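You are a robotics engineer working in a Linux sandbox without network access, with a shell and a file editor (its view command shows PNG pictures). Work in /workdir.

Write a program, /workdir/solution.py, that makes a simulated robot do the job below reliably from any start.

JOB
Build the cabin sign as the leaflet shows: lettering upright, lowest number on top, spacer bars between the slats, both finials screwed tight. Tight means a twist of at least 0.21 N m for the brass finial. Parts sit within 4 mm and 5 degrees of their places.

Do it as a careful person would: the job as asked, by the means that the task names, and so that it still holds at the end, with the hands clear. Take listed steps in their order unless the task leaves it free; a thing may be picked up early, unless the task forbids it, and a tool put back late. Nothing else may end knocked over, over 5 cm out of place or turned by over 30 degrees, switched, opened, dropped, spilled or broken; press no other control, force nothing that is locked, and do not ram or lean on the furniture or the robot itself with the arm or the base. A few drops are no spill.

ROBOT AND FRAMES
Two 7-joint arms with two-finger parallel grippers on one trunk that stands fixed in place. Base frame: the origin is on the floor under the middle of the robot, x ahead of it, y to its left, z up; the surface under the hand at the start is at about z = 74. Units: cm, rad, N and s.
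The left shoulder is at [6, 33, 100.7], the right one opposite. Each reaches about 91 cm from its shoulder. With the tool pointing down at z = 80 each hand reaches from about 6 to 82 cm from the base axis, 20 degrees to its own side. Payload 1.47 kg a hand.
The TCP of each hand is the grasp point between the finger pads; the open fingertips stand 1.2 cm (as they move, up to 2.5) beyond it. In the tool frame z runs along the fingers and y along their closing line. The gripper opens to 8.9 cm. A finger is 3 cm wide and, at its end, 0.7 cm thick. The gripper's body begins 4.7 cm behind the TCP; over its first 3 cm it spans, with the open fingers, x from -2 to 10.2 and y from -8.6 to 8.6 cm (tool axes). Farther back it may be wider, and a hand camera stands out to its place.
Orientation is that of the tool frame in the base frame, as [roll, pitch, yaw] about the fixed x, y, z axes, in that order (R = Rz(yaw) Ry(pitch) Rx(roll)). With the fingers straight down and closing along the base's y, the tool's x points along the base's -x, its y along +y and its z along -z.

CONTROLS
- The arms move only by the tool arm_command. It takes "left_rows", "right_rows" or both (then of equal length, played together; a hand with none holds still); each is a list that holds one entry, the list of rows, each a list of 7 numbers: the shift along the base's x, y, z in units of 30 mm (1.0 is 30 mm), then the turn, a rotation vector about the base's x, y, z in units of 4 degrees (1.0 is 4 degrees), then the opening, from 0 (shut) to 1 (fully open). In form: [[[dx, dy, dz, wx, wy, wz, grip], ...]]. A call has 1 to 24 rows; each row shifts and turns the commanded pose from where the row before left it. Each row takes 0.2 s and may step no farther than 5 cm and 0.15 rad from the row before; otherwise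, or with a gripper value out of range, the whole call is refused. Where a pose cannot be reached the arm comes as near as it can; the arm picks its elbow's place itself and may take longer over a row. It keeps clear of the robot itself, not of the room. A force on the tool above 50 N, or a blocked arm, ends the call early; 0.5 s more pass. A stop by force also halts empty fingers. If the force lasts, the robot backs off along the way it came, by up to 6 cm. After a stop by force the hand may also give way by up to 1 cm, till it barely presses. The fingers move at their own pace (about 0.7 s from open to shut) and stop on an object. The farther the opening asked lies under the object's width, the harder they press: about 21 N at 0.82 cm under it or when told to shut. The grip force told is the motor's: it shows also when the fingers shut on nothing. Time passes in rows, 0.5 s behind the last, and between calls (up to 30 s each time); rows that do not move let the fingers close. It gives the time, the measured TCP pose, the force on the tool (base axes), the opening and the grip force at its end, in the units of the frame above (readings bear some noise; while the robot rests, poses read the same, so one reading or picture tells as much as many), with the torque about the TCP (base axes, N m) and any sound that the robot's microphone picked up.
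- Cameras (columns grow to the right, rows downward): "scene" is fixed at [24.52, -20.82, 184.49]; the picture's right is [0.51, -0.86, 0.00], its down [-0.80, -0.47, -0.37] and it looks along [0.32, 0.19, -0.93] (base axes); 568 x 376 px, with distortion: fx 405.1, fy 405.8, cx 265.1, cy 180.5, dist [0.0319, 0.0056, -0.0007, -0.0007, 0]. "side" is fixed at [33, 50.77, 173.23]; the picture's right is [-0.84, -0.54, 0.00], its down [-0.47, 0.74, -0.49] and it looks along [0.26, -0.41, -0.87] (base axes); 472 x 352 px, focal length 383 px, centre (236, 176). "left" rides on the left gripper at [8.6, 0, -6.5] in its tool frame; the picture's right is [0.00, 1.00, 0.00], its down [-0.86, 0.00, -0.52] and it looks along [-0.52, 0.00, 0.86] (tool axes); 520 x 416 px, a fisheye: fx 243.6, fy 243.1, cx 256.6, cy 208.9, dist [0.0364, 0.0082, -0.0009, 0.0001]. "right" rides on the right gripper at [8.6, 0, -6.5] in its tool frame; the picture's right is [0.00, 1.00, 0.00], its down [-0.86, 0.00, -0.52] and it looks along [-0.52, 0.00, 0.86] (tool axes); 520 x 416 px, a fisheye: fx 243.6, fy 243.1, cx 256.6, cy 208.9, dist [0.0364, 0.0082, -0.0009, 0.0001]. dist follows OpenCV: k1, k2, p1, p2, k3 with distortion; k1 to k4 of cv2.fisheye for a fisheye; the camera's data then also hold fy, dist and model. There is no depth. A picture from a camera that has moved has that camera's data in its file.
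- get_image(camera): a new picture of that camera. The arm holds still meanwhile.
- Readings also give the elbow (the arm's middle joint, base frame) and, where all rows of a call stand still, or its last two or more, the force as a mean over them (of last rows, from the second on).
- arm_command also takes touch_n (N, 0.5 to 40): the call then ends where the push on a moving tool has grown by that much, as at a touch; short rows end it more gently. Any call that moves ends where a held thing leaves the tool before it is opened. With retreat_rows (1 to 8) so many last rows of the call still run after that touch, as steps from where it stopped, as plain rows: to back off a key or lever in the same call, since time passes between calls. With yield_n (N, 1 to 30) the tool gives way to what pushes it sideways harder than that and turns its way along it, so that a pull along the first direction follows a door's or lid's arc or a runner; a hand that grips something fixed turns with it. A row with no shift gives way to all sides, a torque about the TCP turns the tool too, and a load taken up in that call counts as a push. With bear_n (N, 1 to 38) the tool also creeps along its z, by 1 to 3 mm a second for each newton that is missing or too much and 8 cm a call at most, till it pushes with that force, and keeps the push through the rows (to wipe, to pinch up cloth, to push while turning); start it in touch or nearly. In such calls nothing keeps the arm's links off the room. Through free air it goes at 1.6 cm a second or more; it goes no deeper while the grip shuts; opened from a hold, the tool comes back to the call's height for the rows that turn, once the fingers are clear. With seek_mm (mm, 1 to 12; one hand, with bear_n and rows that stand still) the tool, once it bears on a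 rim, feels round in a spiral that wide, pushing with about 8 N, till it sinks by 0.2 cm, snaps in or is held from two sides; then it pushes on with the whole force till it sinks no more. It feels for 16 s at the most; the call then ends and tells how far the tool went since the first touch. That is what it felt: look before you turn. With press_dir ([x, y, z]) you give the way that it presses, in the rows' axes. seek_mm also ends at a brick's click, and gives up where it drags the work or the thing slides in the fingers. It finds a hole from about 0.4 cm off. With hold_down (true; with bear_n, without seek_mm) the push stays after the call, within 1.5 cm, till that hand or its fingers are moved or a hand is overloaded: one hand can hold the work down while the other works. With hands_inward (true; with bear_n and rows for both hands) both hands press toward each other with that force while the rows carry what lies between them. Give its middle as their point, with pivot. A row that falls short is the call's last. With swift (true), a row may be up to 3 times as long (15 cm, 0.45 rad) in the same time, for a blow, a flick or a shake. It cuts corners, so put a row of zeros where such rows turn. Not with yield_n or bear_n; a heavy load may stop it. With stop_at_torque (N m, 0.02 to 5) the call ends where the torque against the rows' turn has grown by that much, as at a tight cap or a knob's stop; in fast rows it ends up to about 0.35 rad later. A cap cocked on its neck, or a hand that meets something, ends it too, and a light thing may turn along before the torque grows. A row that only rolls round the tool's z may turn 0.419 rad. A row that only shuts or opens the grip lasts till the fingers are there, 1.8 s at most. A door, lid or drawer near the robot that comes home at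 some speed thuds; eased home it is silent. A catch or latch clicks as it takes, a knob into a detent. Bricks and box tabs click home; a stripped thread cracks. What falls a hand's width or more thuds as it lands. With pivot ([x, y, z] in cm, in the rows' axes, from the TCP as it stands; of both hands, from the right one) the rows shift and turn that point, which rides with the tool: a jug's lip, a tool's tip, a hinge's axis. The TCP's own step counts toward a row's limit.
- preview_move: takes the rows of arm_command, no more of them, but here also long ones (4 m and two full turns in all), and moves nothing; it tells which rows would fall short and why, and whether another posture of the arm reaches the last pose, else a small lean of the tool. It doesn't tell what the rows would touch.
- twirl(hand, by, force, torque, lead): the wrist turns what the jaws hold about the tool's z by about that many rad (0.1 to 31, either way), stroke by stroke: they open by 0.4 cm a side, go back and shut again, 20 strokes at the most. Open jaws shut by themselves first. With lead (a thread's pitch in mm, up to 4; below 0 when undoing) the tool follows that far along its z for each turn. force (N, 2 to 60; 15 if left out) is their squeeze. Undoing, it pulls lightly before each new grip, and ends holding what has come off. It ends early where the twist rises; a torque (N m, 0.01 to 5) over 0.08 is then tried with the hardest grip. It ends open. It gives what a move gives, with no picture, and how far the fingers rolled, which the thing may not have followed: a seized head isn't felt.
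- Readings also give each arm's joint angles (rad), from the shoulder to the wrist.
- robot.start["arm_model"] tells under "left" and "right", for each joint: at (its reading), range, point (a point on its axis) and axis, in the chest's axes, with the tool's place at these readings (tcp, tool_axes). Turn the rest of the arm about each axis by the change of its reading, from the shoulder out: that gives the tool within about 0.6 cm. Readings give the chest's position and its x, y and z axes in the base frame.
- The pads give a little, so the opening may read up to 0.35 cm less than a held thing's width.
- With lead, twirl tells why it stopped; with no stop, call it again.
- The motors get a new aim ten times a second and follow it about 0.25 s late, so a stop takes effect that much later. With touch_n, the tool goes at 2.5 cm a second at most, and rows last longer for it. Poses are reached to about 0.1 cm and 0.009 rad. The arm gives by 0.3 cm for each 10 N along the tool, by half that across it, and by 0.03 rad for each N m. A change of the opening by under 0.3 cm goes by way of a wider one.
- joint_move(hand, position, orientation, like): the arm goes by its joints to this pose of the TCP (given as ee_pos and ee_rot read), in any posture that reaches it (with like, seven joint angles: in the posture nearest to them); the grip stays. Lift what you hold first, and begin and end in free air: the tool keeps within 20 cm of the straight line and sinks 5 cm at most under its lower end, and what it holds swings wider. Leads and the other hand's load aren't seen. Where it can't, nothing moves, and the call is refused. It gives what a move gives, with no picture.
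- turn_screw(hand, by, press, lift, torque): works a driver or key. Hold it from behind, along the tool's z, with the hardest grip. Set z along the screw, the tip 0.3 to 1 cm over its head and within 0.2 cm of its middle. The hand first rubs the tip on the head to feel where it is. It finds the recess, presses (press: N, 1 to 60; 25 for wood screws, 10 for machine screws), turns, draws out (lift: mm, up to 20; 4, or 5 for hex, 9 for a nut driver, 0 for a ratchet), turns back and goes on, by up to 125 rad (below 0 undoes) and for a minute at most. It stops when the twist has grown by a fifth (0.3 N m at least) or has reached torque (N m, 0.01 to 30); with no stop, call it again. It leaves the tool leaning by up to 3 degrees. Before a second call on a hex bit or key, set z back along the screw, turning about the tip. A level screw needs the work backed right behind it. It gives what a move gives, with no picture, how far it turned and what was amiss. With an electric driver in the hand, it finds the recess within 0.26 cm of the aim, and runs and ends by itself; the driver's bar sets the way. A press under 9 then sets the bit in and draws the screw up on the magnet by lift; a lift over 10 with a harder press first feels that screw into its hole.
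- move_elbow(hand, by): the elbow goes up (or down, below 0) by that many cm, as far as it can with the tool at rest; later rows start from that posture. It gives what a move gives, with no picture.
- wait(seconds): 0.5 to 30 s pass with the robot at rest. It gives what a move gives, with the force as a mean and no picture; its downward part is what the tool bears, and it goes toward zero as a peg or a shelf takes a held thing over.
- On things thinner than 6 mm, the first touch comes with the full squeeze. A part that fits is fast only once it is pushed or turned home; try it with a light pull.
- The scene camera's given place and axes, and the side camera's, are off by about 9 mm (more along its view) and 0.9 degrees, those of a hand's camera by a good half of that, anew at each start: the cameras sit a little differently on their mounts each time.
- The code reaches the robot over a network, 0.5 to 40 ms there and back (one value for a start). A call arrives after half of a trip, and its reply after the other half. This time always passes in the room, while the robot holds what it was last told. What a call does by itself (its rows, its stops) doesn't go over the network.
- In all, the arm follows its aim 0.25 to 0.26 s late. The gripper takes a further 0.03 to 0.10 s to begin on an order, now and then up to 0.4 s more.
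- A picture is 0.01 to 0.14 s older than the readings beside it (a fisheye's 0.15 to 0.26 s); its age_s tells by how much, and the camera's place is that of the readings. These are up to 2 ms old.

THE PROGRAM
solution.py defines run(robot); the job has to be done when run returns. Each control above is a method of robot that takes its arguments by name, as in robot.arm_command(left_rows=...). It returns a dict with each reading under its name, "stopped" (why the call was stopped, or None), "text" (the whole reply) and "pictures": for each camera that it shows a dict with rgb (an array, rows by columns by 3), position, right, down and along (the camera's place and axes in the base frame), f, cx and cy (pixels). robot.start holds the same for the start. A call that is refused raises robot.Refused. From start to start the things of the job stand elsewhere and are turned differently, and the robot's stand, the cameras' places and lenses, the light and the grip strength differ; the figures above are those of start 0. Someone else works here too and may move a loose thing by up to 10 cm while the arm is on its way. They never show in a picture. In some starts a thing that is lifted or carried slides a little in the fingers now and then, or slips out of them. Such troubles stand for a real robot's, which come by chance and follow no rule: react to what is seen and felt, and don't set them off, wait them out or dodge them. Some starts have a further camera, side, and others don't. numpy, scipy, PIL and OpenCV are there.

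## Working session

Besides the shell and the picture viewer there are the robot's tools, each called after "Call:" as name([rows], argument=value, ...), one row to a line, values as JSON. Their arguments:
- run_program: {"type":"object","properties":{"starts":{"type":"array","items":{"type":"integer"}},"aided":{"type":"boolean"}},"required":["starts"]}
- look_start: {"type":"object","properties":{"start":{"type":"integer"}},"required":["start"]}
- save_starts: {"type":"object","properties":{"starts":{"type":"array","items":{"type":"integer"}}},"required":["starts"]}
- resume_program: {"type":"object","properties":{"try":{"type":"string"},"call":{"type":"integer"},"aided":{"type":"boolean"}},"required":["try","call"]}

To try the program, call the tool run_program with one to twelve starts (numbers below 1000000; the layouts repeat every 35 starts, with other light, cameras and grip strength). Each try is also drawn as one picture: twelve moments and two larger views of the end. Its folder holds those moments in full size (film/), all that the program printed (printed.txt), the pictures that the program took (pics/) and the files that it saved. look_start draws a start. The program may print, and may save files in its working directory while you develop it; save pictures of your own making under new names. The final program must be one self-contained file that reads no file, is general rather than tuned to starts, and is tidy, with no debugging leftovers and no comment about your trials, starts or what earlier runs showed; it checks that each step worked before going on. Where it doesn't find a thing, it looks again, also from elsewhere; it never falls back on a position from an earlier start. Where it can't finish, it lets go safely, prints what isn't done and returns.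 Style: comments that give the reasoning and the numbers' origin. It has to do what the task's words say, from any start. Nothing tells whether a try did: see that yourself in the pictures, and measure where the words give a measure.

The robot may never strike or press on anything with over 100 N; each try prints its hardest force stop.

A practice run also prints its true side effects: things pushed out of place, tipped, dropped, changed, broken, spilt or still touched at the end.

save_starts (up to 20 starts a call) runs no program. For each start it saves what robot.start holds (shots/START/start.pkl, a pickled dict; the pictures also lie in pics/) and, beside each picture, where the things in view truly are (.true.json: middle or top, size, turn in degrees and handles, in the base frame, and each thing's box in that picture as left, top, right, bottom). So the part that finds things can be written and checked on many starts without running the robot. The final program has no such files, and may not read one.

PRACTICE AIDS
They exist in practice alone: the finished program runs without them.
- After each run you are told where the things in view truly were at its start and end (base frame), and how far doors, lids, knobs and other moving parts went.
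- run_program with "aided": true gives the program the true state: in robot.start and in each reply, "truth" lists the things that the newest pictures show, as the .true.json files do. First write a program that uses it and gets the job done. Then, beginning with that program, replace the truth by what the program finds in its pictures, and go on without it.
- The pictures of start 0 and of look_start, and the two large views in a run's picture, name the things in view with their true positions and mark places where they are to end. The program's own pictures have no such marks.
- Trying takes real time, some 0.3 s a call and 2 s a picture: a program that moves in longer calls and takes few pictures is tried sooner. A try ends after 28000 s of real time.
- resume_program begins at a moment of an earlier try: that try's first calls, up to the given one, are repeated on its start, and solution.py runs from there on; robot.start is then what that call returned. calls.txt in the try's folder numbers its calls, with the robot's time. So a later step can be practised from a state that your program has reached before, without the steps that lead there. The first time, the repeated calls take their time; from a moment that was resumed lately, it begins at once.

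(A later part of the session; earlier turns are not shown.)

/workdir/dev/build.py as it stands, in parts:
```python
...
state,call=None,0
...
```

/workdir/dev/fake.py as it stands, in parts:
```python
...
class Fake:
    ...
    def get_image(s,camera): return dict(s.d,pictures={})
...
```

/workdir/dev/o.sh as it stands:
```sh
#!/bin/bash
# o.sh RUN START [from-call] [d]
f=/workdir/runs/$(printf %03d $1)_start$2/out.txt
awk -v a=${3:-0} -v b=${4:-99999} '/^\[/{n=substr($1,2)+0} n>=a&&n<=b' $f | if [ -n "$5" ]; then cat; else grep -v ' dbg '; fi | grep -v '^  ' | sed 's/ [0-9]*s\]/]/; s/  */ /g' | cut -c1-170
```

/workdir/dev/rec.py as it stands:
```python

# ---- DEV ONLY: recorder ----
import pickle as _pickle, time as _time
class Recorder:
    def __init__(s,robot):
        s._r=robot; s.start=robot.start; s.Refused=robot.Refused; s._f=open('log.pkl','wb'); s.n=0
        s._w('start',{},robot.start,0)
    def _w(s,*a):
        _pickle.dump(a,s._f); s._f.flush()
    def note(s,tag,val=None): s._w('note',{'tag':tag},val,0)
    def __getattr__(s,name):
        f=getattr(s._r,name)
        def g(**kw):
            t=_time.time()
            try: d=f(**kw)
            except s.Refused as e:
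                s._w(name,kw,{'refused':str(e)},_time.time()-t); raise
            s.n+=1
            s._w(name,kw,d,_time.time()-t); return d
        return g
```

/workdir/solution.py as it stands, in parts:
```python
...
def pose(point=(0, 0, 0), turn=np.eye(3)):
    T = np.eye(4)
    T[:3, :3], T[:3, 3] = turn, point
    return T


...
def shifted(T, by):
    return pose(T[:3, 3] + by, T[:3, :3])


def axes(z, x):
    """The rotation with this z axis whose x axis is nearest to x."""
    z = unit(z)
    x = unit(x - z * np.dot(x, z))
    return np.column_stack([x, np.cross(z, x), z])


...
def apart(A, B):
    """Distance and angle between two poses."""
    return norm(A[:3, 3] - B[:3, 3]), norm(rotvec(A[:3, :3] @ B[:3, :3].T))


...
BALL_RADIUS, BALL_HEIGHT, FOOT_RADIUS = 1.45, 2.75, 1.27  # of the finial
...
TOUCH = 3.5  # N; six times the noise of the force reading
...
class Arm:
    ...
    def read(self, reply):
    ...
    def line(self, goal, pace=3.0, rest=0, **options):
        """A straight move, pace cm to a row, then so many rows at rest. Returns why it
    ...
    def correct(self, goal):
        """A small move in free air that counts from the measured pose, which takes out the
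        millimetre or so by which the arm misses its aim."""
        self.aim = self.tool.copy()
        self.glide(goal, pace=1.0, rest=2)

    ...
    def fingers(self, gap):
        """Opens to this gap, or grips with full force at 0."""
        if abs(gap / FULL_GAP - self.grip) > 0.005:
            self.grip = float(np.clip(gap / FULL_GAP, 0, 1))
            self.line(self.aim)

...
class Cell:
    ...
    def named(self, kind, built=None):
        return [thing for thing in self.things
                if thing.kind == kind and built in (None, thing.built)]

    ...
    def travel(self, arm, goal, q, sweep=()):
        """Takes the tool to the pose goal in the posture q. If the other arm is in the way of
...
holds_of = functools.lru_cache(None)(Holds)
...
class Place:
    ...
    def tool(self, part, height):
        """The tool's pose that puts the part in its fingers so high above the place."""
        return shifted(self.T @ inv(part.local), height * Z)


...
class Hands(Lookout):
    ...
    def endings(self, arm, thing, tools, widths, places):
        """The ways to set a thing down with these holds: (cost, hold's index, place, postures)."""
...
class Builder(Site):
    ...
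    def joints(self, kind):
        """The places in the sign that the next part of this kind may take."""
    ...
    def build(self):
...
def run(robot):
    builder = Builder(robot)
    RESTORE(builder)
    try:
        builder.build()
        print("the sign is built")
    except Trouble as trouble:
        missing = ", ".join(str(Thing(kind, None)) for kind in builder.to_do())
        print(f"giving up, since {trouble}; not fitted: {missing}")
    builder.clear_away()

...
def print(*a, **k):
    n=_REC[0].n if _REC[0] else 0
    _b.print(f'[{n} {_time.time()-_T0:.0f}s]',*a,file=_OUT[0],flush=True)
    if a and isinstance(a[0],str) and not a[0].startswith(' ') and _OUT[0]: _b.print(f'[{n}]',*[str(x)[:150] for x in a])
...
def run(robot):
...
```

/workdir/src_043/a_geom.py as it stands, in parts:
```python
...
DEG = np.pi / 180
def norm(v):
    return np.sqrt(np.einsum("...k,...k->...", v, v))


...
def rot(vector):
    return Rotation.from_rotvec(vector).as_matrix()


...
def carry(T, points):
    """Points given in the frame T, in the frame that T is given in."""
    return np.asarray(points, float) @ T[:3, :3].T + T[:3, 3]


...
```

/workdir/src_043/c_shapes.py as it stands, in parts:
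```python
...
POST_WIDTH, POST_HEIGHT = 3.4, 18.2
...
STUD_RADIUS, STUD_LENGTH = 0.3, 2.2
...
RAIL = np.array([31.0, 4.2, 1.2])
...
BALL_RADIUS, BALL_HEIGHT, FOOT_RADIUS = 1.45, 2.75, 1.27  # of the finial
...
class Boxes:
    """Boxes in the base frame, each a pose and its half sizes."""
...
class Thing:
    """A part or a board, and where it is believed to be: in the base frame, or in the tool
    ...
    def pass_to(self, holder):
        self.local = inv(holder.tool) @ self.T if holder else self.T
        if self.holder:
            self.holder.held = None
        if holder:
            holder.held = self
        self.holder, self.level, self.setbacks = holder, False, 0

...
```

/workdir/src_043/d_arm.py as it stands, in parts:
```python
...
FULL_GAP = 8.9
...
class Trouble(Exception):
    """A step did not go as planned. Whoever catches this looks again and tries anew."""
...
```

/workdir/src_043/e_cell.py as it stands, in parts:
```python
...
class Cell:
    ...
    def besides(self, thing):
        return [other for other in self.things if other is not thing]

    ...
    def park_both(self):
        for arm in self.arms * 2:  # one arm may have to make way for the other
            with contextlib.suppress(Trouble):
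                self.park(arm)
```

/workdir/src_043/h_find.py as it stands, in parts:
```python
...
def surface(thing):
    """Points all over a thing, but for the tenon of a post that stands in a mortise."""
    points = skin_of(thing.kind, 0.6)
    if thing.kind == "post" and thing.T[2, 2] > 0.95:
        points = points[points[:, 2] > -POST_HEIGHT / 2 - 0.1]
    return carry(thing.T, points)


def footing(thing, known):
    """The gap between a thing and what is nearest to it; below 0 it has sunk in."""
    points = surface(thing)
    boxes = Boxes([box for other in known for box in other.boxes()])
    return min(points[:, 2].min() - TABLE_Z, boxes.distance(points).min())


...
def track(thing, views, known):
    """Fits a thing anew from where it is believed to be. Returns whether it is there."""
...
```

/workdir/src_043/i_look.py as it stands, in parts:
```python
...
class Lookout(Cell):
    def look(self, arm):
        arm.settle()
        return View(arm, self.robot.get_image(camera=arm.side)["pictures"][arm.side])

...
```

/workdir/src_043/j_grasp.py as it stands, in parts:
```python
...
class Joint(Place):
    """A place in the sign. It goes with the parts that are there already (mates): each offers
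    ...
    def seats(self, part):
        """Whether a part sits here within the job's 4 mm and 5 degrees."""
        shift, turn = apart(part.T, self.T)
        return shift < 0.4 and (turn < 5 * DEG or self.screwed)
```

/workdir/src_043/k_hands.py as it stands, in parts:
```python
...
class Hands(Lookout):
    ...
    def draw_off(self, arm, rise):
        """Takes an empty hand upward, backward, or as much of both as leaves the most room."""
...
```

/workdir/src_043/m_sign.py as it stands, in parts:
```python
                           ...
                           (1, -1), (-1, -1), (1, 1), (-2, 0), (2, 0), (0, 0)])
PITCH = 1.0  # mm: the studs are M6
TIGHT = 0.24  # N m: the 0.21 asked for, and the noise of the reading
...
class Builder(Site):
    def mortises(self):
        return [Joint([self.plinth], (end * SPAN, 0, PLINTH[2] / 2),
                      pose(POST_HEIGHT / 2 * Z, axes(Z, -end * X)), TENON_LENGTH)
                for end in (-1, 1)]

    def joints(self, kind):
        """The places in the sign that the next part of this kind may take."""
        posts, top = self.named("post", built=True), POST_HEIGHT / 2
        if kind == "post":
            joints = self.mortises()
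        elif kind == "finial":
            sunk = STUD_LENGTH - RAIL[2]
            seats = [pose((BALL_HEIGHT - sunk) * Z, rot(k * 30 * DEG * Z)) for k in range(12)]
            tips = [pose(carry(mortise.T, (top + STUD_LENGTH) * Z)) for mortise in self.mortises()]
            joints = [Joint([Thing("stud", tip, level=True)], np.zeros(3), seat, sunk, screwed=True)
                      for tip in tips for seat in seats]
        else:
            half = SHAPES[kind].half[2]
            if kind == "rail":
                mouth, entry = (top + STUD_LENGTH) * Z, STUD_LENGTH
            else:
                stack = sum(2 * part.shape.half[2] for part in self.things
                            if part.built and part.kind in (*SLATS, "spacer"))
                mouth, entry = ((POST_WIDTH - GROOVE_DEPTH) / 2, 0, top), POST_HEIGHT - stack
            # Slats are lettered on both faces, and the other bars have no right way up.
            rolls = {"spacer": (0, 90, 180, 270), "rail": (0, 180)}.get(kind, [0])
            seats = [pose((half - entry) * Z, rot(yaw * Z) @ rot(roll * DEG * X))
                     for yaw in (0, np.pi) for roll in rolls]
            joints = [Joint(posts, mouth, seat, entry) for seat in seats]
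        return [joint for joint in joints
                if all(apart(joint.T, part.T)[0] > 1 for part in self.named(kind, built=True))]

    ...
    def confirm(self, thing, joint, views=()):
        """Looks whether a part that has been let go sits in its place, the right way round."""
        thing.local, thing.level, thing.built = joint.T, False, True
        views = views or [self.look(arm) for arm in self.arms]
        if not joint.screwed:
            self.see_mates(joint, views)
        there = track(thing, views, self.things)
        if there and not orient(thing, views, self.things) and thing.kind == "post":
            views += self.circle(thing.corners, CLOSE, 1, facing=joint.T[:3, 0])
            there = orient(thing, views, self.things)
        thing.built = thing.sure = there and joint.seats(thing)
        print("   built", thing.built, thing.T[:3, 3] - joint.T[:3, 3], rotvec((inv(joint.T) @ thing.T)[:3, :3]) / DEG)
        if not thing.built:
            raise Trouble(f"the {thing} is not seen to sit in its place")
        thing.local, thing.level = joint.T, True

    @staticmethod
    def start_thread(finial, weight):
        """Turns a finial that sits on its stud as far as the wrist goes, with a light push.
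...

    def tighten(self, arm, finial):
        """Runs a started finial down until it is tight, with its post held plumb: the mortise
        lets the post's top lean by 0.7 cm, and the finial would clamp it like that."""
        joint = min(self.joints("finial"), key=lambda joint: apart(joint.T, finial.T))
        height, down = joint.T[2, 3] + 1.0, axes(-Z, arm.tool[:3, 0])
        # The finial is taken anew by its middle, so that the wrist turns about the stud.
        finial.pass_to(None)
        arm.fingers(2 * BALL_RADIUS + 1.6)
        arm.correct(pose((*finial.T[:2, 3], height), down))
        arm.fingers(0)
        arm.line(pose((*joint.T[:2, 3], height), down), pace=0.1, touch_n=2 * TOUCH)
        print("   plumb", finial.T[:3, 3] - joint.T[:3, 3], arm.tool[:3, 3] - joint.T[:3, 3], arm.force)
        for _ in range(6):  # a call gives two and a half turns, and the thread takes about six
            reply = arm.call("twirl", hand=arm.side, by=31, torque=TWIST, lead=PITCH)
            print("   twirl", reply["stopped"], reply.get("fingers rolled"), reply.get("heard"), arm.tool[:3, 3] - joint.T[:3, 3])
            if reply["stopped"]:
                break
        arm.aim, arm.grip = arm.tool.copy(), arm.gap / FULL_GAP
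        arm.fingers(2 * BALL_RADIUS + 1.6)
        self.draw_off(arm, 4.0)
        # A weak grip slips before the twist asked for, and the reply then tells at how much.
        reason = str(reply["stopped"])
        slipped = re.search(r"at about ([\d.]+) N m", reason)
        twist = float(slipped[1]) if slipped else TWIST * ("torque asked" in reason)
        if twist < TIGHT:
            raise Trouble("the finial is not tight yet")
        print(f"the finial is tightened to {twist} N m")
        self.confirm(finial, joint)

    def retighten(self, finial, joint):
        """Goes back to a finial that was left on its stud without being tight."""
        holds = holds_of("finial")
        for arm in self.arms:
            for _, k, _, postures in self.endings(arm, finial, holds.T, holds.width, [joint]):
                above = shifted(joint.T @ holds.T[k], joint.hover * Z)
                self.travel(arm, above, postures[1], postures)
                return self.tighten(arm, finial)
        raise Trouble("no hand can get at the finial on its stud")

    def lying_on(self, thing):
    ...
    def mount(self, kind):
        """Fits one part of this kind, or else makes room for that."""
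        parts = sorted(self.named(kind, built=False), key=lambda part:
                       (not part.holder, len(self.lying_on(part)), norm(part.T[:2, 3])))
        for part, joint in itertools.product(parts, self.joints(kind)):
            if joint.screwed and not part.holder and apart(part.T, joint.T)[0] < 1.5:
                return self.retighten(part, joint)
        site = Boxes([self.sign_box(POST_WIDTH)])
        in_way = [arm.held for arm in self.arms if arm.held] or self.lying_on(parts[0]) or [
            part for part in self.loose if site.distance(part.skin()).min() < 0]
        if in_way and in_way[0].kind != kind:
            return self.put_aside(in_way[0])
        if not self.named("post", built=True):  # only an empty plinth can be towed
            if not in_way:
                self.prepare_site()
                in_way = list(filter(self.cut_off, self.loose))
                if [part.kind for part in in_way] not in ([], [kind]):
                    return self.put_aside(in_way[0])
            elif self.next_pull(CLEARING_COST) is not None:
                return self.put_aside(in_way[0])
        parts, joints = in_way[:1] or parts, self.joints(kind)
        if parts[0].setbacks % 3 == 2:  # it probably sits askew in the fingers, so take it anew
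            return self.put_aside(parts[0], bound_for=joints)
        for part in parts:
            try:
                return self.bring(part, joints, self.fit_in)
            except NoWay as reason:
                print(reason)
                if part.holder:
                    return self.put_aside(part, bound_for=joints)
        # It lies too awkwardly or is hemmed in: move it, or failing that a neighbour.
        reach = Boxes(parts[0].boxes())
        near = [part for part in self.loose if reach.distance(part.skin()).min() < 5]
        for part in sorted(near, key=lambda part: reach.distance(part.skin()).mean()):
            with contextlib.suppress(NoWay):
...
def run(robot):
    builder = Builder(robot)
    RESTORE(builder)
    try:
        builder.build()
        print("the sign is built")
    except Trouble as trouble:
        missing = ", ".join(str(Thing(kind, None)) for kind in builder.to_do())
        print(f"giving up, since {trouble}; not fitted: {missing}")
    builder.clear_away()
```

```bash
cd /workdir && cat dev/build.py; sed -n '/def RESTORE/,/^def [A-Za-z]*(.*robot/p' dev/hooks.py dev/rec.py | head -50; sed -n '/^def stiffness/,/^def edge_marks/p' src/g_fit.py; sed -n '/^class Arm/,$p' src/d_arm.py | grep -n "def \|\"\"\"" 
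```

```text
# usage: build.py [final | RUN START CHECKPOINT_CALL]
import sys,glob,re,pickle,base64,zlib; sys.path.insert(0,'/workdir/dev')
src=''.join(open(f).read().rstrip('\n')+'\n' if i==0 else '\n\n'+open(f).read().strip('\n')+'\n' for i,f in enumerate(sorted(glob.glob('/workdir/src/*.py'))))
if sys.argv[1:]==['final']:
    src=''.join(l for l in src.splitlines(True) if not re.match(r'\s*(DEBUG\.append|CHECKPOINT|RESTORE|print\(f?" )',l))
    open('/workdir/solution.py','w').write(src); sys.exit()
state,call=None,0
if len(sys.argv)>1:
    from logs import load
    cks=[d for n,kw,d,t in load(sys.argv[1],sys.argv[2]) if n=='note' and kw['tag']=='ck']
    print([(t,n) for t,n,_ in cks])
    tag,call,state=[c for c in cks if len(sys.argv)<4 or c[1]<=int(sys.argv[3])][-1]; print('resume at call',call,tag)
blob=base64.b64encode(zlib.compress(pickle.dumps(state))).decode()
open('/workdir/solution.py','w').write(src+open('/workdir/dev/rec.py').read()+open('/workdir/dev/hooks.py').read()+f'_STATE=_pickle.loads(_zl.decompress(_b64.b64decode("{blob}"))); _CALL0={call}\n')
compile(open('/workdir/solution.py').read(),'solution.py','exec')
def RESTORE(c):
    if not _STATE: return
    for a,(b,aim,g,fix,_,_,tool) in zip(c.arms,_STATE['arms']):
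        a.bias=np.array(b); a.aim=np.array(aim); a.grip=g; a.camera.fix,a.camera.offset=np.array(fix[:2]); a.sightings=list(np.array(fix[2])); a.tool=np.array(tool)
    for kind,T,h,level,sure,built in _STATE['things']:
        t=Thing(kind,np.array(T)); t.level,t.sure,t.built=level,sure,built
        if h: t.holder=getattr(c,h); t.holder.held=t
        c.things.append(t)
    c.furnish(c.named('slat board')[0].T,c.named('spacer board')[0].T); c.unseen=[]
_run=run
def run(robot):
def stiffness(thing):
    """How firmly a fit holds each of a thing's six freedoms at its value, in square pixels
    per square cm or rad. What rests level can only slide and turn on its support, and what is
    held between the pads (to 0.03 cm and 0.005 rad). A round thing's turn doesn't show."""
    if thing.holder:
        pinched = np.abs(thing.local[1, :3]) > 0.7
        firm = np.r_[1 + 1e3 * pinched, 30 + 4e4 * ~pinched]
    else:
        upright = np.abs(thing.T[2, :3]) > 0.7
        firm = np.r_[1 + 1e5 * upright * thing.level, 30 + 1e7 * ~upright * thing.level]
    if thing.kind == "post" and thing.built:
        firm = np.array([200, 200, 1e5, 5e4, 5e4, 1e4])  # its mortise allows 0.1 cm and 3 degrees
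    elif thing.built:
        firm[3] = 1e7  # grooves and studs leave a bar no room to roll
    if thing.kind in ("finial", "stud"):
        firm = np.r_[(10, 10, 40, 1e3, 1e3) if thing.holder else np.maximum(firm[:5], 10), 1e7]
    return firm


def fit(things, views, known, reaches, calibrate=False, nudge=False):
    """Moves the things until their edges lie on those in the pictures (Gauss-Newton with
    Cauchy weights, matching anew for each reach). If asked, the cameras' errors are found
    too, or each view may give a little, so that things are measured against each other."""
    firmness = {thing: stiffness(thing) for thing in things}
    for view in views:
        if calibrate:  # mounts are off by about 0.5 cm and 0.01 rad, footings by a fifth of it
            firmness[view.camera] = np.repeat([3, 1e4, 75, 2e5], 3)
        if nudge:  # 0.06 cm and 0.001 rad remain after that
            firmness[view] = np.repeat([300, 1e6], 3)
    ends = np.cumsum([len(values) for values in firmness.values()])
    slots = dict(zip(firmness, np.split(np.arange(ends[-1]), ends)))
    firm, moved = np.concatenate(list(firmness.values())), np.zeros(ends[-1])
    for reach in reaches:
        traces = [Trace(view, thing, known) for view in views for thing in things]
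        traces = [trace for trace in traces if len(trace.uv)]
        for trace in traces:
            trace.match(reach)
        for tolerance in (reach / 2, reach / 3, reach / 4):
            H, b = np.diag(firm), -firm * moved
            for trace in traces:
                miss, slopes = trace.equations()
                weight = trace.weight / (1 + (miss / tolerance) ** 2)
                own = np.concatenate([slots[key] for key in slopes if key in slots])
                J = np.hstack([slopes[key] for key in slopes if key in slots])
                H[np.ix_(own, own)] += J.T @ (J * weight[:, None])
                b[own] += J.T @ (weight * miss)
            step = np.linalg.solve(H, b)
            moved += step
            for key, own in slots.items():
                key.move(step[own])


def edge_marks(thing, views, known):
6:    def __init__(self, robot, side):
21:    def read(self, reply):
22:        def value(name):
30:    def locate(self, given):
31:        """Takes the tool's pose from the camera's, since things are measured against that.
33:        not as documented, and by one in the base's. Least squares tells the two apart."""
43:    def call(self, control, **arguments):
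52:    def skeleton(self, q):
53:        """For N postures: the tool poses, and both ends of each of the seven links."""
63:    def boxes(self, q=None, gap=None):
64:        """Hand and links as boxes in the base frame, now or in another posture."""
74:    def clearance(self, postures, obstacles, gap, load=None):
75:        """The least room around hand, load (points in the tool frame) and links, per posture."""
87:    def rows(self, steps, **options):
88:        """Plays steps of (shift, rotation vector), 24 to a call. Returns why it stopped."""
100:    def line(self, goal, pace=3.0, rest=0, **options):
101:        """A straight move, pace cm to a row, then so many rows at rest. Returns why it
102:        stopped early, if it did."""
115:    def glide(self, goal, pace=3.0, rest=0):
116:        """A straight move through free air, which has to arrive."""
123:    def correct(self, goal):
124:        """A small move in free air that counts from the measured pose, which takes out the
125:        millimetre or so by which the arm misses its aim."""
129:    def roll(self, angle, step, **options):
130:        """Turns about the tool's z, clockwise as seen from the wrist. Returns why it stopped."""
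136:    def weigh(self):
137:        """The downward force on the tool, to about 0.2 N."""
141:    def feel_hold(self):
145:    def swing(self, q, goal):
146:        """Goes by the joints to the posture q, in which the tool has the pose goal. Returns
147:        whether the robot accepted that."""
161:    def fingers(self, gap):
162:        """Opens to this gap, or grips with full force at 0."""
167:    def settle(self):
168:        """Pictures are up to 0.26 s old, and the arm creeps on that long after a move."""
172:    def load(self):
```

```bash
cd /workdir && python dev/build.py 43 2023 509 && python - <<'E'
s=open('/workdir/solution.py').read()
exp='''
def experiment(self):
    fin=[f for f in self.named("finial") if f.T[2,3]>90][0]; arm=self.left
    joint=min(self.joints("finial"), key=lambda joint: apart(joint.T, fin.T))
    def show(tag):
        arm.call("wait",seconds=1.0); r=self.robot.get_image(camera="left")
        T=[t for t in r.get("truth",[]) if t["centre"][2]>80 and any(k in t["name"] for k in("finial","rail","post"))]
        print(tag,[(t["name"][-4:],t["centre"],t.get("turn"),t.get("tilt")) for t in T])
        for t in T:
            if "finial" in t["name"]: fin.local=pose((*t["centre"][:2],joint.T[2,3]))
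    holds = holds_of("finial")
    _, k, _, postures = self.endings(arm, fin, holds.T, holds.width, [joint])[0]
    self.travel(arm, shifted(joint.T @ holds.T[k], joint.hover * Z), postures[1], postures)
    height, down = joint.T[2, 3] + 1.0, axes(-Z, arm.tool[:3, 0])
    print("plumb",joint.T[:3,3]); show("start")
    for tag,off,press in (("plain",0,0),("lean",0.7,0),("press",0,8),("lean",0.7,0),("over",-0.3,0),("other",-0.7,0),("press",0,8)):
        arm.fingers(2 * BALL_RADIUS + 2.0)
        arm.correct(pose((*fin.T[:2, 3], height), down)); arm.fingers(0)
        arm.line(pose((joint.T[0, 3],joint.T[1,3]+off, height), down), pace=0.1, touch_n=2 * TOUCH)
        arm.call("wait",seconds=1.0); f=arm.force
        if press: arm.line(arm.aim, rest=4, bear_n=press)
        arm.fingers(2 * BALL_RADIUS + 2.0); arm.correct(shifted(arm.tool,8*Z)); show((tag,f))
'''
s=s.replace("def run(robot):\n    builder = Builder(robot)",exp+"def run(robot):\n    builder = Builder(robot)",1).replace("        builder.build()\n","        return experiment(builder)\n",1)
open('/workdir/solution.py','w').write(s)
E
```

```text
[('post', 49), ('post', 83), ('blue', 128), ('spacer', 166), ('red', 210), ('spacer', 245), ('black', 277), ('spacer', 319), ('green', 352), ('rail', 394), ('finial', 439), ('finial', 509), ('finial', 568), ('finial', 600), ('finial', 620), ('finial', 649), ('finial', 669), ('finial', 681), ('finial', 710), ('finial', 734), ('finial', 776), ('finial', 798), ('finial', 809)]
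resume at call 509 finial
```

Call:
resume_program(try="043_start2023", call=509, aided=true)

```text
start 2023: the program ran to its end; ended at 1035 s after 62 calls; force stops 0; side effects: none; picture: runs/044_start2023/film.png
truly, at the start (base frame, cm): sign plinth middle [39.6, 6.6, 75.8], turned 171.0 degrees; grooved post middle [46.5, -8.8, 75.7], turned 68.0 degrees; grooved post middle [32.1, -42.2, 76.1], turned 111.0 degrees; blue name slat middle [36.2, -29.6, 76.6], turned 173.0 degrees; spacer bar middle [36.8, 40.6, 76.2], turned -174.0 degrees; red name slat middle [37.4, -20.5, 76.6], turned 173.0 degrees; spacer bar middle [37.2, 37.0, 76.2], turned -174.0 degrees; black name slat middle [35.6, -34.1, 76.6], turned 173.0 degrees; spacer bar middle [37.5, 33.4, 76.2], turned -174.0 degrees; green name slat middle [36.8, -25.0, 76.6], turned 173.0 degrees; top rail middle [41.6, 28.0, 76.2], turned -174.0 degrees; brass finial middle [53.3, 41.2, 76.9], turned 96.0 degrees; brass finial middle [54.0, 35.1, 76.9], turned 96.0 degrees; spacer board middle [41.0, 33.7, 74.8], turned -84.0 degrees; slat board middle [39.9, -27.8, 75.5], turned -97.0 degrees; cabin sign leaflet middle [70.7, 32.5, 87.3], turned -92.0 degrees
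truly, at the end (base frame, cm): sign plinth middle [39.6, 6.6, 75.8], turned 171.0 degrees; grooved post middle [52.4, 4.6, 86.7], turned 168.0 degrees; grooved post middle [26.7, 8.5, 86.7], turned -9.0 degrees; blue name slat middle [39.4, 6.6, 79.4], turned 172.0 degrees; spacer bar middle [39.5, 6.6, 91.4], turned 172.0 degrees; red name slat middle [39.7, 6.6, 84.2], turned 172.0 degrees; spacer bar middle [39.7, 6.6, 86.6], turned 172.0 degrees; black name slat middle [39.5, 6.6, 89.0], turned 172.0 degrees; spacer bar middle [39.6, 6.6, 81.8], turned 172.0 degrees; green name slat middle [39.7, 6.6, 93.8], turned 171.0 degrees; top rail middle [39.6, 6.6, 96.4], turned -8.0 degrees; brass finial middle [53.3, 41.2, 76.9], turned 96.0 degrees; brass finial middle [52.4, 4.6, 99.1], turned -110.0 degrees; green plaque middle [12.0, -70.0, 95.7], turned 180.0 degrees; cabin sign leaflet middle [70.7, 32.5, 87.3], turned -92.0 degrees; slat board middle [39.9, -27.8, 75.5], turned -97.0 degrees
[510] plumb [52.41  4.59 99.74]
[512] start [('post', [52.5, 4.9, 86.7], None, 2), ('post', [26.7, 8.5, 86.7], None, 0), ('rail', [39.6, 6.9, 96.4], None, 2), ('nial', [52.5, 5.3, 99.1], None, 2
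[571] end; cpu 3 s, wall 561 s
```

```bash
cd /workdir && cat runs/044_start2023/out.txt | sed 's/None, //g; s/array//' | cut -c1-230
```

```text
[510 498s] plumb [52.41  4.59 99.74]
[512 499s] start [('post', [52.5, 4.9, 86.7], 2), ('post', [26.7, 8.5, 86.7], 0), ('rail', [39.6, 6.9, 96.4], 2), ('nial', [52.5, 5.3, 99.1], 2)]
[521 509s] ('plain', ([-0.28,  0.33, -0.57])) [('post', [52.4, 4.6, 86.7], 0), ('post', [26.7, 8.5, 86.7], 0), ('rail', [39.6, 6.6, 96.4], 0), ('nial', [52.4, 4.6, 99.1], 0)]
[529 517s] ('lean', ([ 1.5 , -2.06,  0.04])) [('post', [52.4, 4.6, 86.7], 0), ('post', [26.7, 8.5, 86.7], 0), ('rail', [39.6, 6.6, 96.4], 0), ('nial', [52.4, 4.6, 99.1], 0)]
[538 527s] ('press', ([3.55, 0.13, 0.52])) [('post', [52.4, 4.6, 86.7], 0), ('post', [26.7, 8.5, 86.7], 0), ('rail', [39.6, 6.6, 96.4], 0), ('nial', [52.4, 4.6, 99.1], 0)]
[546 535s] ('lean', ([ 1.57, -1.99, -1.18])) [('post', [52.4, 4.6, 86.7], 0), ('post', [26.7, 8.5, 86.7], 0), ('rail', [39.6, 6.6, 96.4], 0), ('nial', [52.4, 4.6, 99.1], 0)]
[554 543s] ('over', ([-0.38,  1.34,  0.39])) [('post', [52.4, 4.6, 86.7], 0), ('post', [26.7, 8.5, 86.7], 0), ('rail', [39.6, 6.6, 96.4], 0), ('nial', [52.4, 4.6, 99.1], 0)]
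[562 552s] ('other', ([-1.03,  1.94,  0.64])) [('post', [52.4, 4.6, 86.7], 0), ('post', [26.7, 8.6, 86.7], 0), ('rail', [39.6, 6.6, 96.4], 0), ('nial', [52.4, 4.6, 99.1], 0)]
[571 561s] ('press', ([-0.96, -0.19,  0.27])) [('post', [52.4, 4.6, 86.7], 0), ('post', [26.7, 8.5, 86.7], 0), ('rail', [39.6, 6.6, 96.4], 0), ('nial', [52.4, 4.6, 99.1], 0)]
[571 561s] end; cpu 3 s, wall 561 s
```

```bash
cd /workdir && sed -n '/^class Thing/,/def boxes/p' src/c_shapes.py; sed -n '/    def travel/,$p' src/e_cell.py
```

```text
class Thing:
    """A part or a board, and where it is believed to be: in the base frame, or in the tool
    frame of the arm that holds it."""

    def __init__(self, kind, T, level=False):
        self.kind, self.shape = kind, SHAPES[kind]
        self.local, self.holder = T, None
        self.level = level  # it rests level on the table or on another level thing
        self.sure = False  # it has been seen well enough to plan a hold on it
        self.built = False  # it sits in its place in the sign
        self.missed = 0  # how often a hand has failed to get hold of it
        self.setbacks = 0  # how often a step has failed with it in its present hold
        self.laid_at = []  # where it has been set down on the table
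        self.watched_from = []  # the directions from which it was seen on its way into a joint
        self.grooves = np.zeros(4)  # what earlier pictures said for each face of a post
        self.tenon_seen = False  # they showed which end of it is which

    def __str__(self):
        return f"slat {SLATS[self.kind][0]}" if self.kind in SLATS else self.kind

    @property
    def T(self):
        return self.holder.tool @ self.local if self.holder else self.local

    @property
    def corners(self):
        return carry(self.T, CORNERS * self.shape.half)

    def move(self, step):
        self.local = self.local @ small_move(step)

    def pass_to(self, holder):
        self.local = inv(holder.tool) @ self.T if holder else self.T
        if self.holder:
            self.holder.held = None
        if holder:
            holder.held = self
        self.holder, self.level, self.setbacks = holder, False, 0

    def boxes(self, T=None):
    def travel(self, arm, goal, q, sweep=()):
        """Takes the tool to the pose goal in the posture q. If the other arm is in the way of
        that, or of the postures in sweep that are to follow, it is parked first, and if the two
        are entangled, both are."""
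        for yielding in (None, arm.other, arm, arm.other):
            if yielding is arm or (yielding and not yielding.held):
                with contextlib.suppress(NoWay):
                    self.park(yielding)
            other = self.bulk(arm.other)
            room = arm.clearance(np.array([q, *sweep]), Boxes(other), arm.gap, arm.load()).min()
            path = (room > (0.5 if yielding else 1.5)
                    and self.route(arm, q, self.obstacles(extra=other)))
            if path:
                return self.follow(arm, path, goal)
        raise NoWay(f"no free way for the {arm.side} arm")

    @staticmethod
    def follow(arm, path, goal):
        """joint_move refuses ways that stray 20 cm from the straight line or sag 5 cm, so
        legs that come near that are halved, and so are long legs that it refuses anyway. Short
        ones that it refuses are played as rows."""
        path = list(path)
        while path:
            tools = arm.chain.forward(np.linspace(arm.q, path[0], 9))[0]
            points = tools[:, :3, 3]
            strays = norm(points - np.linspace(points[0], points[-1], 9)).max()
            sags = min(points[0, 2], points[-1, 2]) - points[:, 2].min()
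            if strays < 14 and sags < 3 and arm.swing(path[0], tools[-1] if path[1:] else goal):
                path.pop(0)
            elif norm(path[0] - arm.q) > 0.3:
                path.insert(0, (arm.q + path[0]) / 2)
            else:
                print("   by rows", arm.q, path[0])
                arm.correct(tools[-1] if path[1:] else goal)
                if norm(path.pop(0) - arm.q) > 0.6:
                    raise NoWay(f"the {arm.side} arm cannot go the way that was planned")

    def park(self, arm):
        """Draws a hand back to its own side, high above the table. This is also how an arm
        gets out of a tight spot, so it is worth the long search for detours."""
        obstacles = self.obstacles(extra=self.bulk(arm.other))
        side = np.sign(arm.chain.shoulder[1])
        spots = (30, 48), (30, 42), (28, 36), (27, 34), (26, 31)
        for detours, (x, y) in itertools.product((0, 100), spots):
            goal = pointing_down((x, side * y, 114))
            q = arm.chain.solve(goal)[0][0]
            if arm.clearance(q, obstacles, FULL_GAP, arm.load())[0] > 2.5:
                if apart(arm.tool, goal)[0] < 1:
                    return
                path = self.route(arm, q, obstacles, detours)
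                if path:
                    return self.follow(arm, path, goal)
        raise NoWay(f"the {arm.side} arm cannot draw back")

    def park_both(self):
        for arm in self.arms * 2:  # one arm may have to make way for the other
            with contextlib.suppress(Trouble):
                self.park(arm)
```

```bash
cd /workdir && export OMP_NUM_THREADS=1 && python - <<'E'
import sys; sys.path.insert(0,'dev'); from ed import *
sub('c_shapes','''        self.missed = 0  # how often''','''        self.joint = None  # that place, once it has been seen there
        self.missed = 0  # how often''')
sub('j_grasp','''        """Whether a part sits here within the job's 4 mm and 5 degrees."""
        shift, turn = apart(part.T, self.T)
        return shift < 0.4 and (turn < 5 * DEG or self.screwed)''','''        """Whether a part sits here within the job's 4 mm and 5 degrees. A finial only has to
        be down on the rail, since a lean of its post is put right at the end."""
        shift, turn = apart(part.T, self.T)
        if self.screwed:
            return shift < 1.4 and part.T[2, 3] < self.T[2, 3] + 0.4
        return shift < 0.4 and turn < 5 * DEG''')
sub('m_sign','''        thing.local, thing.level = joint.T, True

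    @staticmethod
    def start_thread''','''        thing.local, thing.level, thing.joint = joint.T, True, joint

    @staticmethod
    def start_thread''')
sub('m_sign','''    def tighten(self, arm, finial):
        """Runs a started finial down until it is tight, with its post held plumb: the mortise
        lets the post's top lean by 0.7 cm, and the finial would clamp it like that."""
        joint = min(self.joints("finial"), key=lambda joint: apart(joint.T, finial.T))
        height, down = joint.T[2, 3] + 1.0, axes(-Z, arm.tool[:3, 0])
        # The finial is taken anew by its middle, so that the wrist turns about the stud.
        finial.pass_to(None)
        arm.fingers(2 * BALL_RADIUS + 1.6)
        arm.correct(pose((*finial.T[:2, 3], height), down))
        arm.fingers(0)
        arm.line(pose((*joint.T[:2, 3], height), down), pace=0.1, touch_n=2 * TOUCH)
        print("   plumb", finial.T[:3, 3] - joint.T[:3, 3], arm.tool[:3, 3] - joint.T[:3, 3], arm.force)
''','''    @staticmethod
    def hold_plumb(arm, finial, joint):
        """Takes a finial on its stud by its middle, and draws it to where its post is plumb."""
        height, down = joint.T[2, 3] + 1.0, axes(-Z, arm.tool[:3, 0])
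        arm.fingers(ROUND_BALL)
        arm.correct(pose((*finial.T[:2, 3], height), down))
        arm.fingers(0)
        arm.line(pose((*joint.T[:2, 3], height), down), pace=0.1, touch_n=2 * TOUCH)
        print("   plumb", finial.T[:3, 3] - joint.T[:3, 3], arm.tool[:3, 3] - joint.T[:3, 3], arm.force)

    def tighten(self, arm, finial):
        """Runs a started finial down until it is tight, with its post held plumb: the mortise
        lets the post's top lean by 0.7 cm, and the finial would clamp it like that."""
        joint = min(self.joints("finial"), key=lambda joint: apart(joint.T, finial.T))
        finial.pass_to(None)  # it is taken anew, so that the wrist turns about the stud
        self.hold_plumb(arm, finial, joint)
''')
sub('m_sign','''        arm.fingers(2 * BALL_RADIUS + 1.6)
        self.draw_off(arm, 4.0)
''','''        arm.fingers(ROUND_BALL)
        self.draw_off(arm, 4.0)
''')
sub('m_sign','''PITCH = 1.0''','''ROUND_BALL = 2 * BALL_RADIUS + 1.6  # a gap that clears a finial however its post leans
PITCH = 1.0''')
sub('m_sign','''    def retighten(self, finial, joint):
        """Goes back to a finial that was left on its stud without being tight."""
        holds = holds_of("finial")
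        for arm in self.arms:
            for _, k, _, postures in self.endings(arm, finial, holds.T, holds.width, [joint]):
                above = shifted(joint.T @ holds.T[k], joint.hover * Z)
                self.travel(arm, above, postures[1], postures)
                return self.tighten(arm, finial)
        raise Trouble("no hand can get at the finial on its stud")
''','''    def hover_over(self, finial, joint):
        """Brings a hand above a finial that is on its stud, and returns that arm."""
        holds = holds_of("finial")
        for arm in sorted(self.arms, key=lambda arm: norm(arm.chain.shoulder - joint.T[:3, 3])):
            for _, k, _, postures in self.endings(arm, finial, holds.T, holds.width, [joint])[:2]:
                with contextlib.suppress(NoWay):
                    above = shifted(joint.T @ holds.T[k], joint.hover * Z)
                    self.travel(arm, above, postures[1], postures)
                    return arm
        raise Trouble("no hand can get at the finial on its stud")

    def stands_plumb(self, finial):
        """Looks whether the post under a tight finial is plumb, and if not, draws it there.
        The twist can leave it jammed at a lean, but set right without one, it stays so."""
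        joint = finial.joint
        arm = self.hover_over(finial, joint)
        arm.fingers(FULL_GAP)
        if not track(finial, [self.look(arm)], self.things):
            raise Trouble("the finial is not seen on its stud")
        print("   lean", arm.side, finial.T[:3, 3] - joint.T[:3, 3])
        if apart(finial.T, joint.T)[0] < 0.3:
            return True
        print("a post leans; drawing it plumb")
        self.hold_plumb(arm, finial, joint)
        finial.local = joint.T
        arm.fingers(ROUND_BALL)
        self.draw_off(arm, 4.0)
        return False

    def true_up(self):
        """Leaves both posts plumb."""
        finials = self.named("finial")
        for _ in range(4):
            for finial in list(finials):
                try:
                    if self.stands_plumb(finial):
                        finials.remove(finial)
                except (Trouble, ValueError) as trouble:
                    print(trouble)
                    self.park_both()
        if finials:
            raise Trouble("a post is not seen to stand plumb")
''')
sub('m_sign','return self.retighten(part, joint)','return self.tighten(self.hover_over(part, joint), part)  # it was left loose')
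sub('m_sign','''        builder.build()
        print("the sign is built")''','''        builder.build()
        builder.true_up()
        print("the sign is built")''')
sub('m_sign','''not fitted: {missing}")''','''not fitted: {missing or 'nothing'}")''')
sub('h_find','''    points = surface(thing)
    boxes = Boxes([box for other in known for box in other.boxes()])
    return min(''','''    if any(other.kind == thing.kind and apart(other.T, thing.T)[0] < 0.8 for other in known):
        return -5.0  # it is one that has been found already
    points = surface(thing)
    boxes = Boxes([box for other in known for box in other.boxes()])
    return min(''')
E
sed -n '/def holds_of/,/^class Place/p' src/j_grasp.py | grep -n -i -B2 -A8 "finial" | head -60; grep -n "finial" src/j_grasp.py; sed -n '/    def route/,/    def travel/p' src/e_cell.py
```

```text
40:def finial_holds():
63:        offers = finial_holds() if kind == "finial" else bar_holds(kind)
85:    if thing.kind != "finial" or abs(T[1, 2]) > 0.7:
89:        middle = FINIAL_MIDDLE * (thing.kind == "finial")
93:def straighten(finial, depth):
94:    """The camera beside the fingers sees well in which direction a finial's foot is, but its
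96:    the finial is taken to be straight, with its foot at this depth along the tool's z."""
97:    T, eye = finial.local, MOUNT[:3, 3]
102:        finial.local = pose(foot - BALL_HEIGHT * Z, axes(-Z, T[:3, 0]))
105:def foot_depth(finial):
106:    return carry(finial.local, -BALL_HEIGHT * Z)[2]
151:        """Whether a part sits here within the job's 4 mm and 5 degrees. A finial only has to
    def route(self, arm, goal, obstacles, detours=0):
        """Postures that lead to the posture goal: the shortest free path over a few raised
        and drawn-in versions of its ends and so many random postures, most of them near the
        beginning (Dijkstra, checking edges only when they are due)."""
        share, spread = RANDOM.random((2, detours, 1))
        q = RANDOM.normal(arm.q + share ** 3 * (goal - arm.q), spread * [1, 1, 0, 1, 1, 1, 1] / 2)
        nodes = [arm.q, goal, *q[(arm.chain.room(q) > 0.1) & ~arm.chain.stretched(q)]]
        for q in (arm.q, goal, (arm.q + goal) / 2):
            T = arm.chain.forward(q)[0][0]
            inward = unit((arm.chain.shoulder + 30 * X - T[:3, 3]) * [1, 1, 0])
            moves = [up * Z + back * inward for up, back in
                     ((7, 0), (15, 0), (26, 0), (8, 8), (18, 10), (28, 16), (5, 20))]
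            moves += [-10 * T[:3, 2], 12 * inward - 10 * T[:3, 2], 4 * Z - 14 * X]
            raised, good = arm.chain.solve([shifted(T, move) for move in moves], q)
            nodes += list(raised[good & (arm.chain.room(raised) > 0.03)])
            nodes.append(np.array([wrap(q[0] + q[2]) / 2, -0.5, 0, 1.9, 0, 1.7, q[6]]))
        roomy = arm.clearance(np.array(nodes), obstacles, arm.gap, arm.load()) > 2.0
        roomy[:2] = True
        # A load is kept over the table if that can be done.
        overboard = arm.chain.forward(nodes)[0][:, 0, 3] < (self.front + 8 if arm.held else -99)
        shunned = overboard | arm.chain.cramped(np.array(nodes))
        queue, done = [(0.0, [0])], set()
        while queue:
            cost, path = heapq.heappop(queue)
            here = path[-1]
            if here in done or (here and not self.way_is_free(arm, nodes[path[-2]], nodes[here],
                                                               obstacles)):
                continue
            if here == 1:
                return [nodes[k] for k in path[1:]]
            done.add(here)
            for k in np.flatnonzero(roomy):
                step = 1 + norm(nodes[k] - nodes[here]) + 5 * shunned[k]
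                heapq.heappush(queue, (cost + step, path + [k]))
        return None

    def travel(self, arm, goal, q, sweep=()):
```

```bash
cd /workdir && export OMP_NUM_THREADS=1 && sed -n 40,56p src/j_grasp.py && python - <<'E'
import sys; sys.path.insert(0,'dev'); from ed import *
sub('c_shapes','''        self.joint = None  # that place, once it has been seen there
''','')
sub('m_sign','thing.local, thing.level, thing.joint = joint.T, True, joint','thing.local, thing.level = joint.T, True')
sub('m_sign','''        elif kind == "finial":
            sunk = STUD_LENGTH - RAIL[2]
            seats = [pose((BALL_HEIGHT - sunk) * Z, rot(k * 30 * DEG * Z)) for k in range(12)]
            tips = [pose(carry(mortise.T, (top + STUD_LENGTH) * Z)) for mortise in self.mortises()]
            joints = [Joint([Thing("stud", tip, level=True)], np.zeros(3), seat, sunk, screwed=True)
                      for tip in tips for seat in seats]
''','''        elif kind == "finial":
            joints = self.studs()
''')
sub('m_sign','''    def joints(self, kind):''','''    def studs(self):
        """The places of the finials, each in twelve turns about its stud."""
        sunk, top = STUD_LENGTH - RAIL[2], POST_HEIGHT / 2 + STUD_LENGTH
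        seats = [pose((BALL_HEIGHT - sunk) * Z, rot(k * 30 * DEG * Z)) for k in range(12)]
        tips = [pose(carry(mortise.T, top * Z)) for mortise in self.mortises()]
        return [Joint([Thing("stud", tip, level=True)], np.zeros(3), seat, sunk, screwed=True)
                for tip in tips for seat in seats]

    def under(self, finial):
        """The places on the stud that a finial is on, if it is on one."""
        return [joint for joint in self.studs() if apart(joint.T, finial.T)[0] < 2]

    def joints(self, kind):''')
sub('m_sign','''        joint = min(self.joints("finial"), key=lambda joint: apart(joint.T, finial.T))
''','''        joint = min(self.studs(), key=lambda joint: apart(joint.T, finial.T))
''')
fun('m_sign','hover_over','''    def hover_over(self, finial):
        """Brings a hand above a finial that is on its stud, and returns that arm."""
        holds, joints = holds_of("finial"), self.under(finial)
        for arm in sorted(self.arms, key=lambda arm: norm(arm.chain.shoulder - finial.T[:3, 3])):
            ways = self.endings(arm, finial, holds.T, holds.width, joints)
            for _, k, joint, postures in ways[:2]:
                with contextlib.suppress(NoWay):
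                    above = shifted(joint.T @ holds.T[k], joint.hover * Z)
                    self.travel(arm, above, postures[1], postures)
                    arm.fingers(ROUND_BALL)
                    return arm
        raise Trouble("no hand can get at the finial on its stud")
''') if 0 else None
s=open('src/m_sign.py').read()
a=s.index('    def hover_over'); b=s.index('    def true_up')
s=s[:a]+'''    def hover_over(self, finial):
        """Brings a hand above a finial that is on its stud, and returns that arm."""
        holds, joints = holds_of("finial"), self.under(finial)
        for arm in sorted(self.arms, key=lambda arm: norm(arm.chain.shoulder - finial.T[:3, 3])):
            ways = self.endings(arm, finial, holds.T, holds.width, joints)
            for _, k, joint, postures in ways[:2]:
                with contextlib.suppress(NoWay):
                    above = shifted(joint.T @ holds.T[k], joint.hover * Z)
                    self.travel(arm, above, postures[1], postures)
                    arm.fingers(ROUND_BALL)
                    return arm
        raise Trouble("no hand can get at the finial on its stud")

    def stands_plumb(self, finial):
        """Looks whether the post under a tight finial is plumb, and if not, draws it there.
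        The twist can leave it jammed at a lean, but set right without one, it stays so."""
        arm, joint = self.hover_over(finial), self.under(finial)[0]
        seen = Thing("finial", joint.T, level=True)
        if not track(seen, [self.look(arm)], self.besides(finial)) or not joint.seats(seen):
            raise Trouble("the finial is not seen on its stud")
        print("   lean", arm.side, seen.T[:3, 3] - joint.T[:3, 3])
        if apart(seen.T, joint.T)[0] < 0.3:
            return True
        print("a post leans; drawing it plumb")
        self.hold_plumb(arm, seen, joint)
        arm.fingers(ROUND_BALL)
        self.draw_off(arm, 4.0)
        return False

'''+s[b:]
open('src/m_sign.py','w').write(s)
sub('m_sign','''        for part, joint in itertools.product(parts, self.joints(kind)):
            if joint.screwed and not part.holder and apart(part.T, joint.T)[0] < 1.5:
                return self.tighten(self.hover_over(part, joint), part)  # it was left loose
''','''        for part in parts:
            if kind == "finial" and not part.holder and self.under(part):  # it was left loose
                return self.tighten(self.hover_over(part), part)
''')
E
python dev/build.py 43 2023 509 | tail -1
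```

```text
def finial_holds():
    """By the ball: along the axis, as the thread needs it, or aslant, to fetch it from far
    out or to stand it up. Aslant, the ball is near the fingers' corner, which spares the table.
    One that has rolled against something may only be taken by its two ends, or by the very
    fingertips. Where the ball is in the tool frame is given as (z, x, cost)."""
    corners = [(1.5, 0.6, 0), (1.5, -0.6, 0), (1.9, 0, 3), (1.9, 0.7, 4), (1.9, -0.7, 4)]
    for bearing in np.arange(0, 360, 15) * DEG:
        out, closing = heading(bearing), heading(bearing + np.pi / 2)
        for lean in np.arange(0, 121, 15) * DEG:
            approach = -np.cos(lean) * Z - np.sin(lean) * out
            for deep, aside, cost in corners if lean > 0.6 else [(1.1, 0, 0)]:
                point = aside * np.cross(closing, approach) - deep * approach
                yield point, approach, closing, 2 * BALL_RADIUS, 1, cost + lean ** 2
        for deep, aside, cost in corners:
            point = FINIAL_MIDDLE + aside * closing + deep * out
            yield point, -out, Z, BALL_HEIGHT + BALL_RADIUS, 1, cost + 4

resume at call 509 finial
```

Call:
resume_program(try="043_start2023", call=509)

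```text
start 2023: the program ran to its end; ended at 1193 s after 61 calls; force stops 0; side effects: none; picture: runs/045_start2023/film.png
truly, at the start (base frame, cm): sign plinth middle [39.6, 6.6, 75.8], turned 171.0 degrees; grooved post middle [46.5, -8.8, 75.7], turned 68.0 degrees; grooved post middle [32.1, -42.2, 76.1], turned 111.0 degrees; blue name slat middle [36.2, -29.6, 76.6], turned 173.0 degrees; spacer bar middle [36.8, 40.6, 76.2], turned -174.0 degrees; red name slat middle [37.4, -20.5, 76.6], turned 173.0 degrees; spacer bar middle [37.2, 37.0, 76.2], turned -174.0 degrees; black name slat middle [35.6, -34.1, 76.6], turned 173.0 degrees; spacer bar middle [37.5, 33.4, 76.2], turned -174.0 degrees; green name slat middle [36.8, -25.0, 76.6], turned 173.0 degrees; top rail middle [41.6, 28.0, 76.2], turned -174.0 degrees; brass finial middle [53.3, 41.2, 76.9], turned 96.0 degrees; brass finial middle [54.0, 35.1, 76.9], turned 96.0 degrees; spacer board middle [41.0, 33.7, 74.8], turned -84.0 degrees; slat board middle [39.9, -27.8, 75.5], turned -97.0 degrees; cabin sign leaflet middle [70.7, 32.5, 87.3], turned -92.0 degrees
truly, at the end (base frame, cm): sign plinth middle [39.6, 6.6, 75.8], turned 171.0 degrees; grooved post middle [52.4, 4.6, 86.7], turned 168.0 degrees; grooved post middle [26.8, 8.6, 86.7], turned -12.0 degrees; blue name slat middle [39.5, 6.6, 79.4], turned 172.0 degrees; spacer bar middle [39.5, 6.6, 91.4], turned 172.0 degrees; red name slat middle [39.7, 6.6, 84.2], turned 172.0 degrees; spacer bar middle [39.7, 6.6, 86.6], turned 172.0 degrees; black name slat middle [39.6, 6.6, 89.0], turned 172.0 degrees; spacer bar middle [39.6, 6.6, 81.8], turned 172.0 degrees; green name slat middle [39.7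, 6.6, 93.8], turned 172.0 degrees; top rail middle [39.6, 6.6, 96.4], turned -8.0 degrees; brass finial middle [26.8, 8.6, 99.1], turned -104.0 degrees; brass finial middle [52.4, 4.6, 99.1], turned -109.0 degrees; green plaque middle [12.0, -70.0, 95.7], turned 180.0 degrees; spacer board middle [41.0, 33.7, 74.8], turned -84.0 degrees; slat board middle [39.9, -27.8, 75.5], turned -97.0 degrees
[517] the finial is tightened to 0.33 N m
[557] the finial is tightened to 0.33 N m
[569] the sign is built
[570] end; cpu 15 s, wall 187 s
```

```bash
cd /workdir && dev/o.sh 45 2023 | cut -c1-150; cat runs/045_start2023/calls.txt | tail -14 | awk '{printf "%s:%s ", $1,$4}'
```

```text
[509] == checkpoint finial
[514] plumb [-0.03 0.83 0.17] [0.06 0.16 0.97] [ 0. 0.4 -3.3]
[515] twirl the twist at the wrist rose to the torque asked for 0.035 None [0.13 0.14 0.82]
[517] the finial is tightened to 0.33 N m
[520] built True [ 0.12 0.47 -0.34] [ 0. 2.29 -0. ]
[520] == checkpoint finial
[536] off [0.06 0.2 2.18] turn [-0.2 -0.05 -0.25] hold [-0.04 0.05 1.07] mouths [26.71 8.44]
[540] off [-0.01 -0. 2.32] turn [-0.19 -0.03 -0.24] hold [-0.07 0.04 1.07] mouths [26.68 8.44]
[541] at 0.3 [0.04 0.02 0.36]
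[543] entered [-0.05 -0.03 -0.41] [0.8 0.2 0.6]
[547] pull 0.65 [ 2.39 0.43 -6.61]
[552] plumb [-0.1 -0.37 0.51] [-0.07 -0.02 1. ] [ 1.4 -1.1 -1.6]
[553] twirl None 16.93 None [-0.13 -0.13 0.7 ]
[554] twirl None 15.708 None [-0.08 -0.15 0.59]
[555] twirl the twist at the wrist rose to the torque asked for 0.192 None [-0.11 -0.15 0.62]
[557] the finial is tightened to 0.33 N m
[560] built True [-0.04 -0.04 0.02] [ 0. -2.88 -0. ]
[564] lean left [-0. -0.04 -0. ]
[569] lean left [ 0.01 0.01 -0. ]
[569] the sign is built
[570] end; cpu 15 s, wall 187 s
557:arm_command 558:wait 559:get_image 560:get_image 561:joint_move 562:joint_move 563:wait 564:get_image 565:joint_move 566:joint_move 567:joint_move 568:wait 569:get_image 570:joint_move 
```

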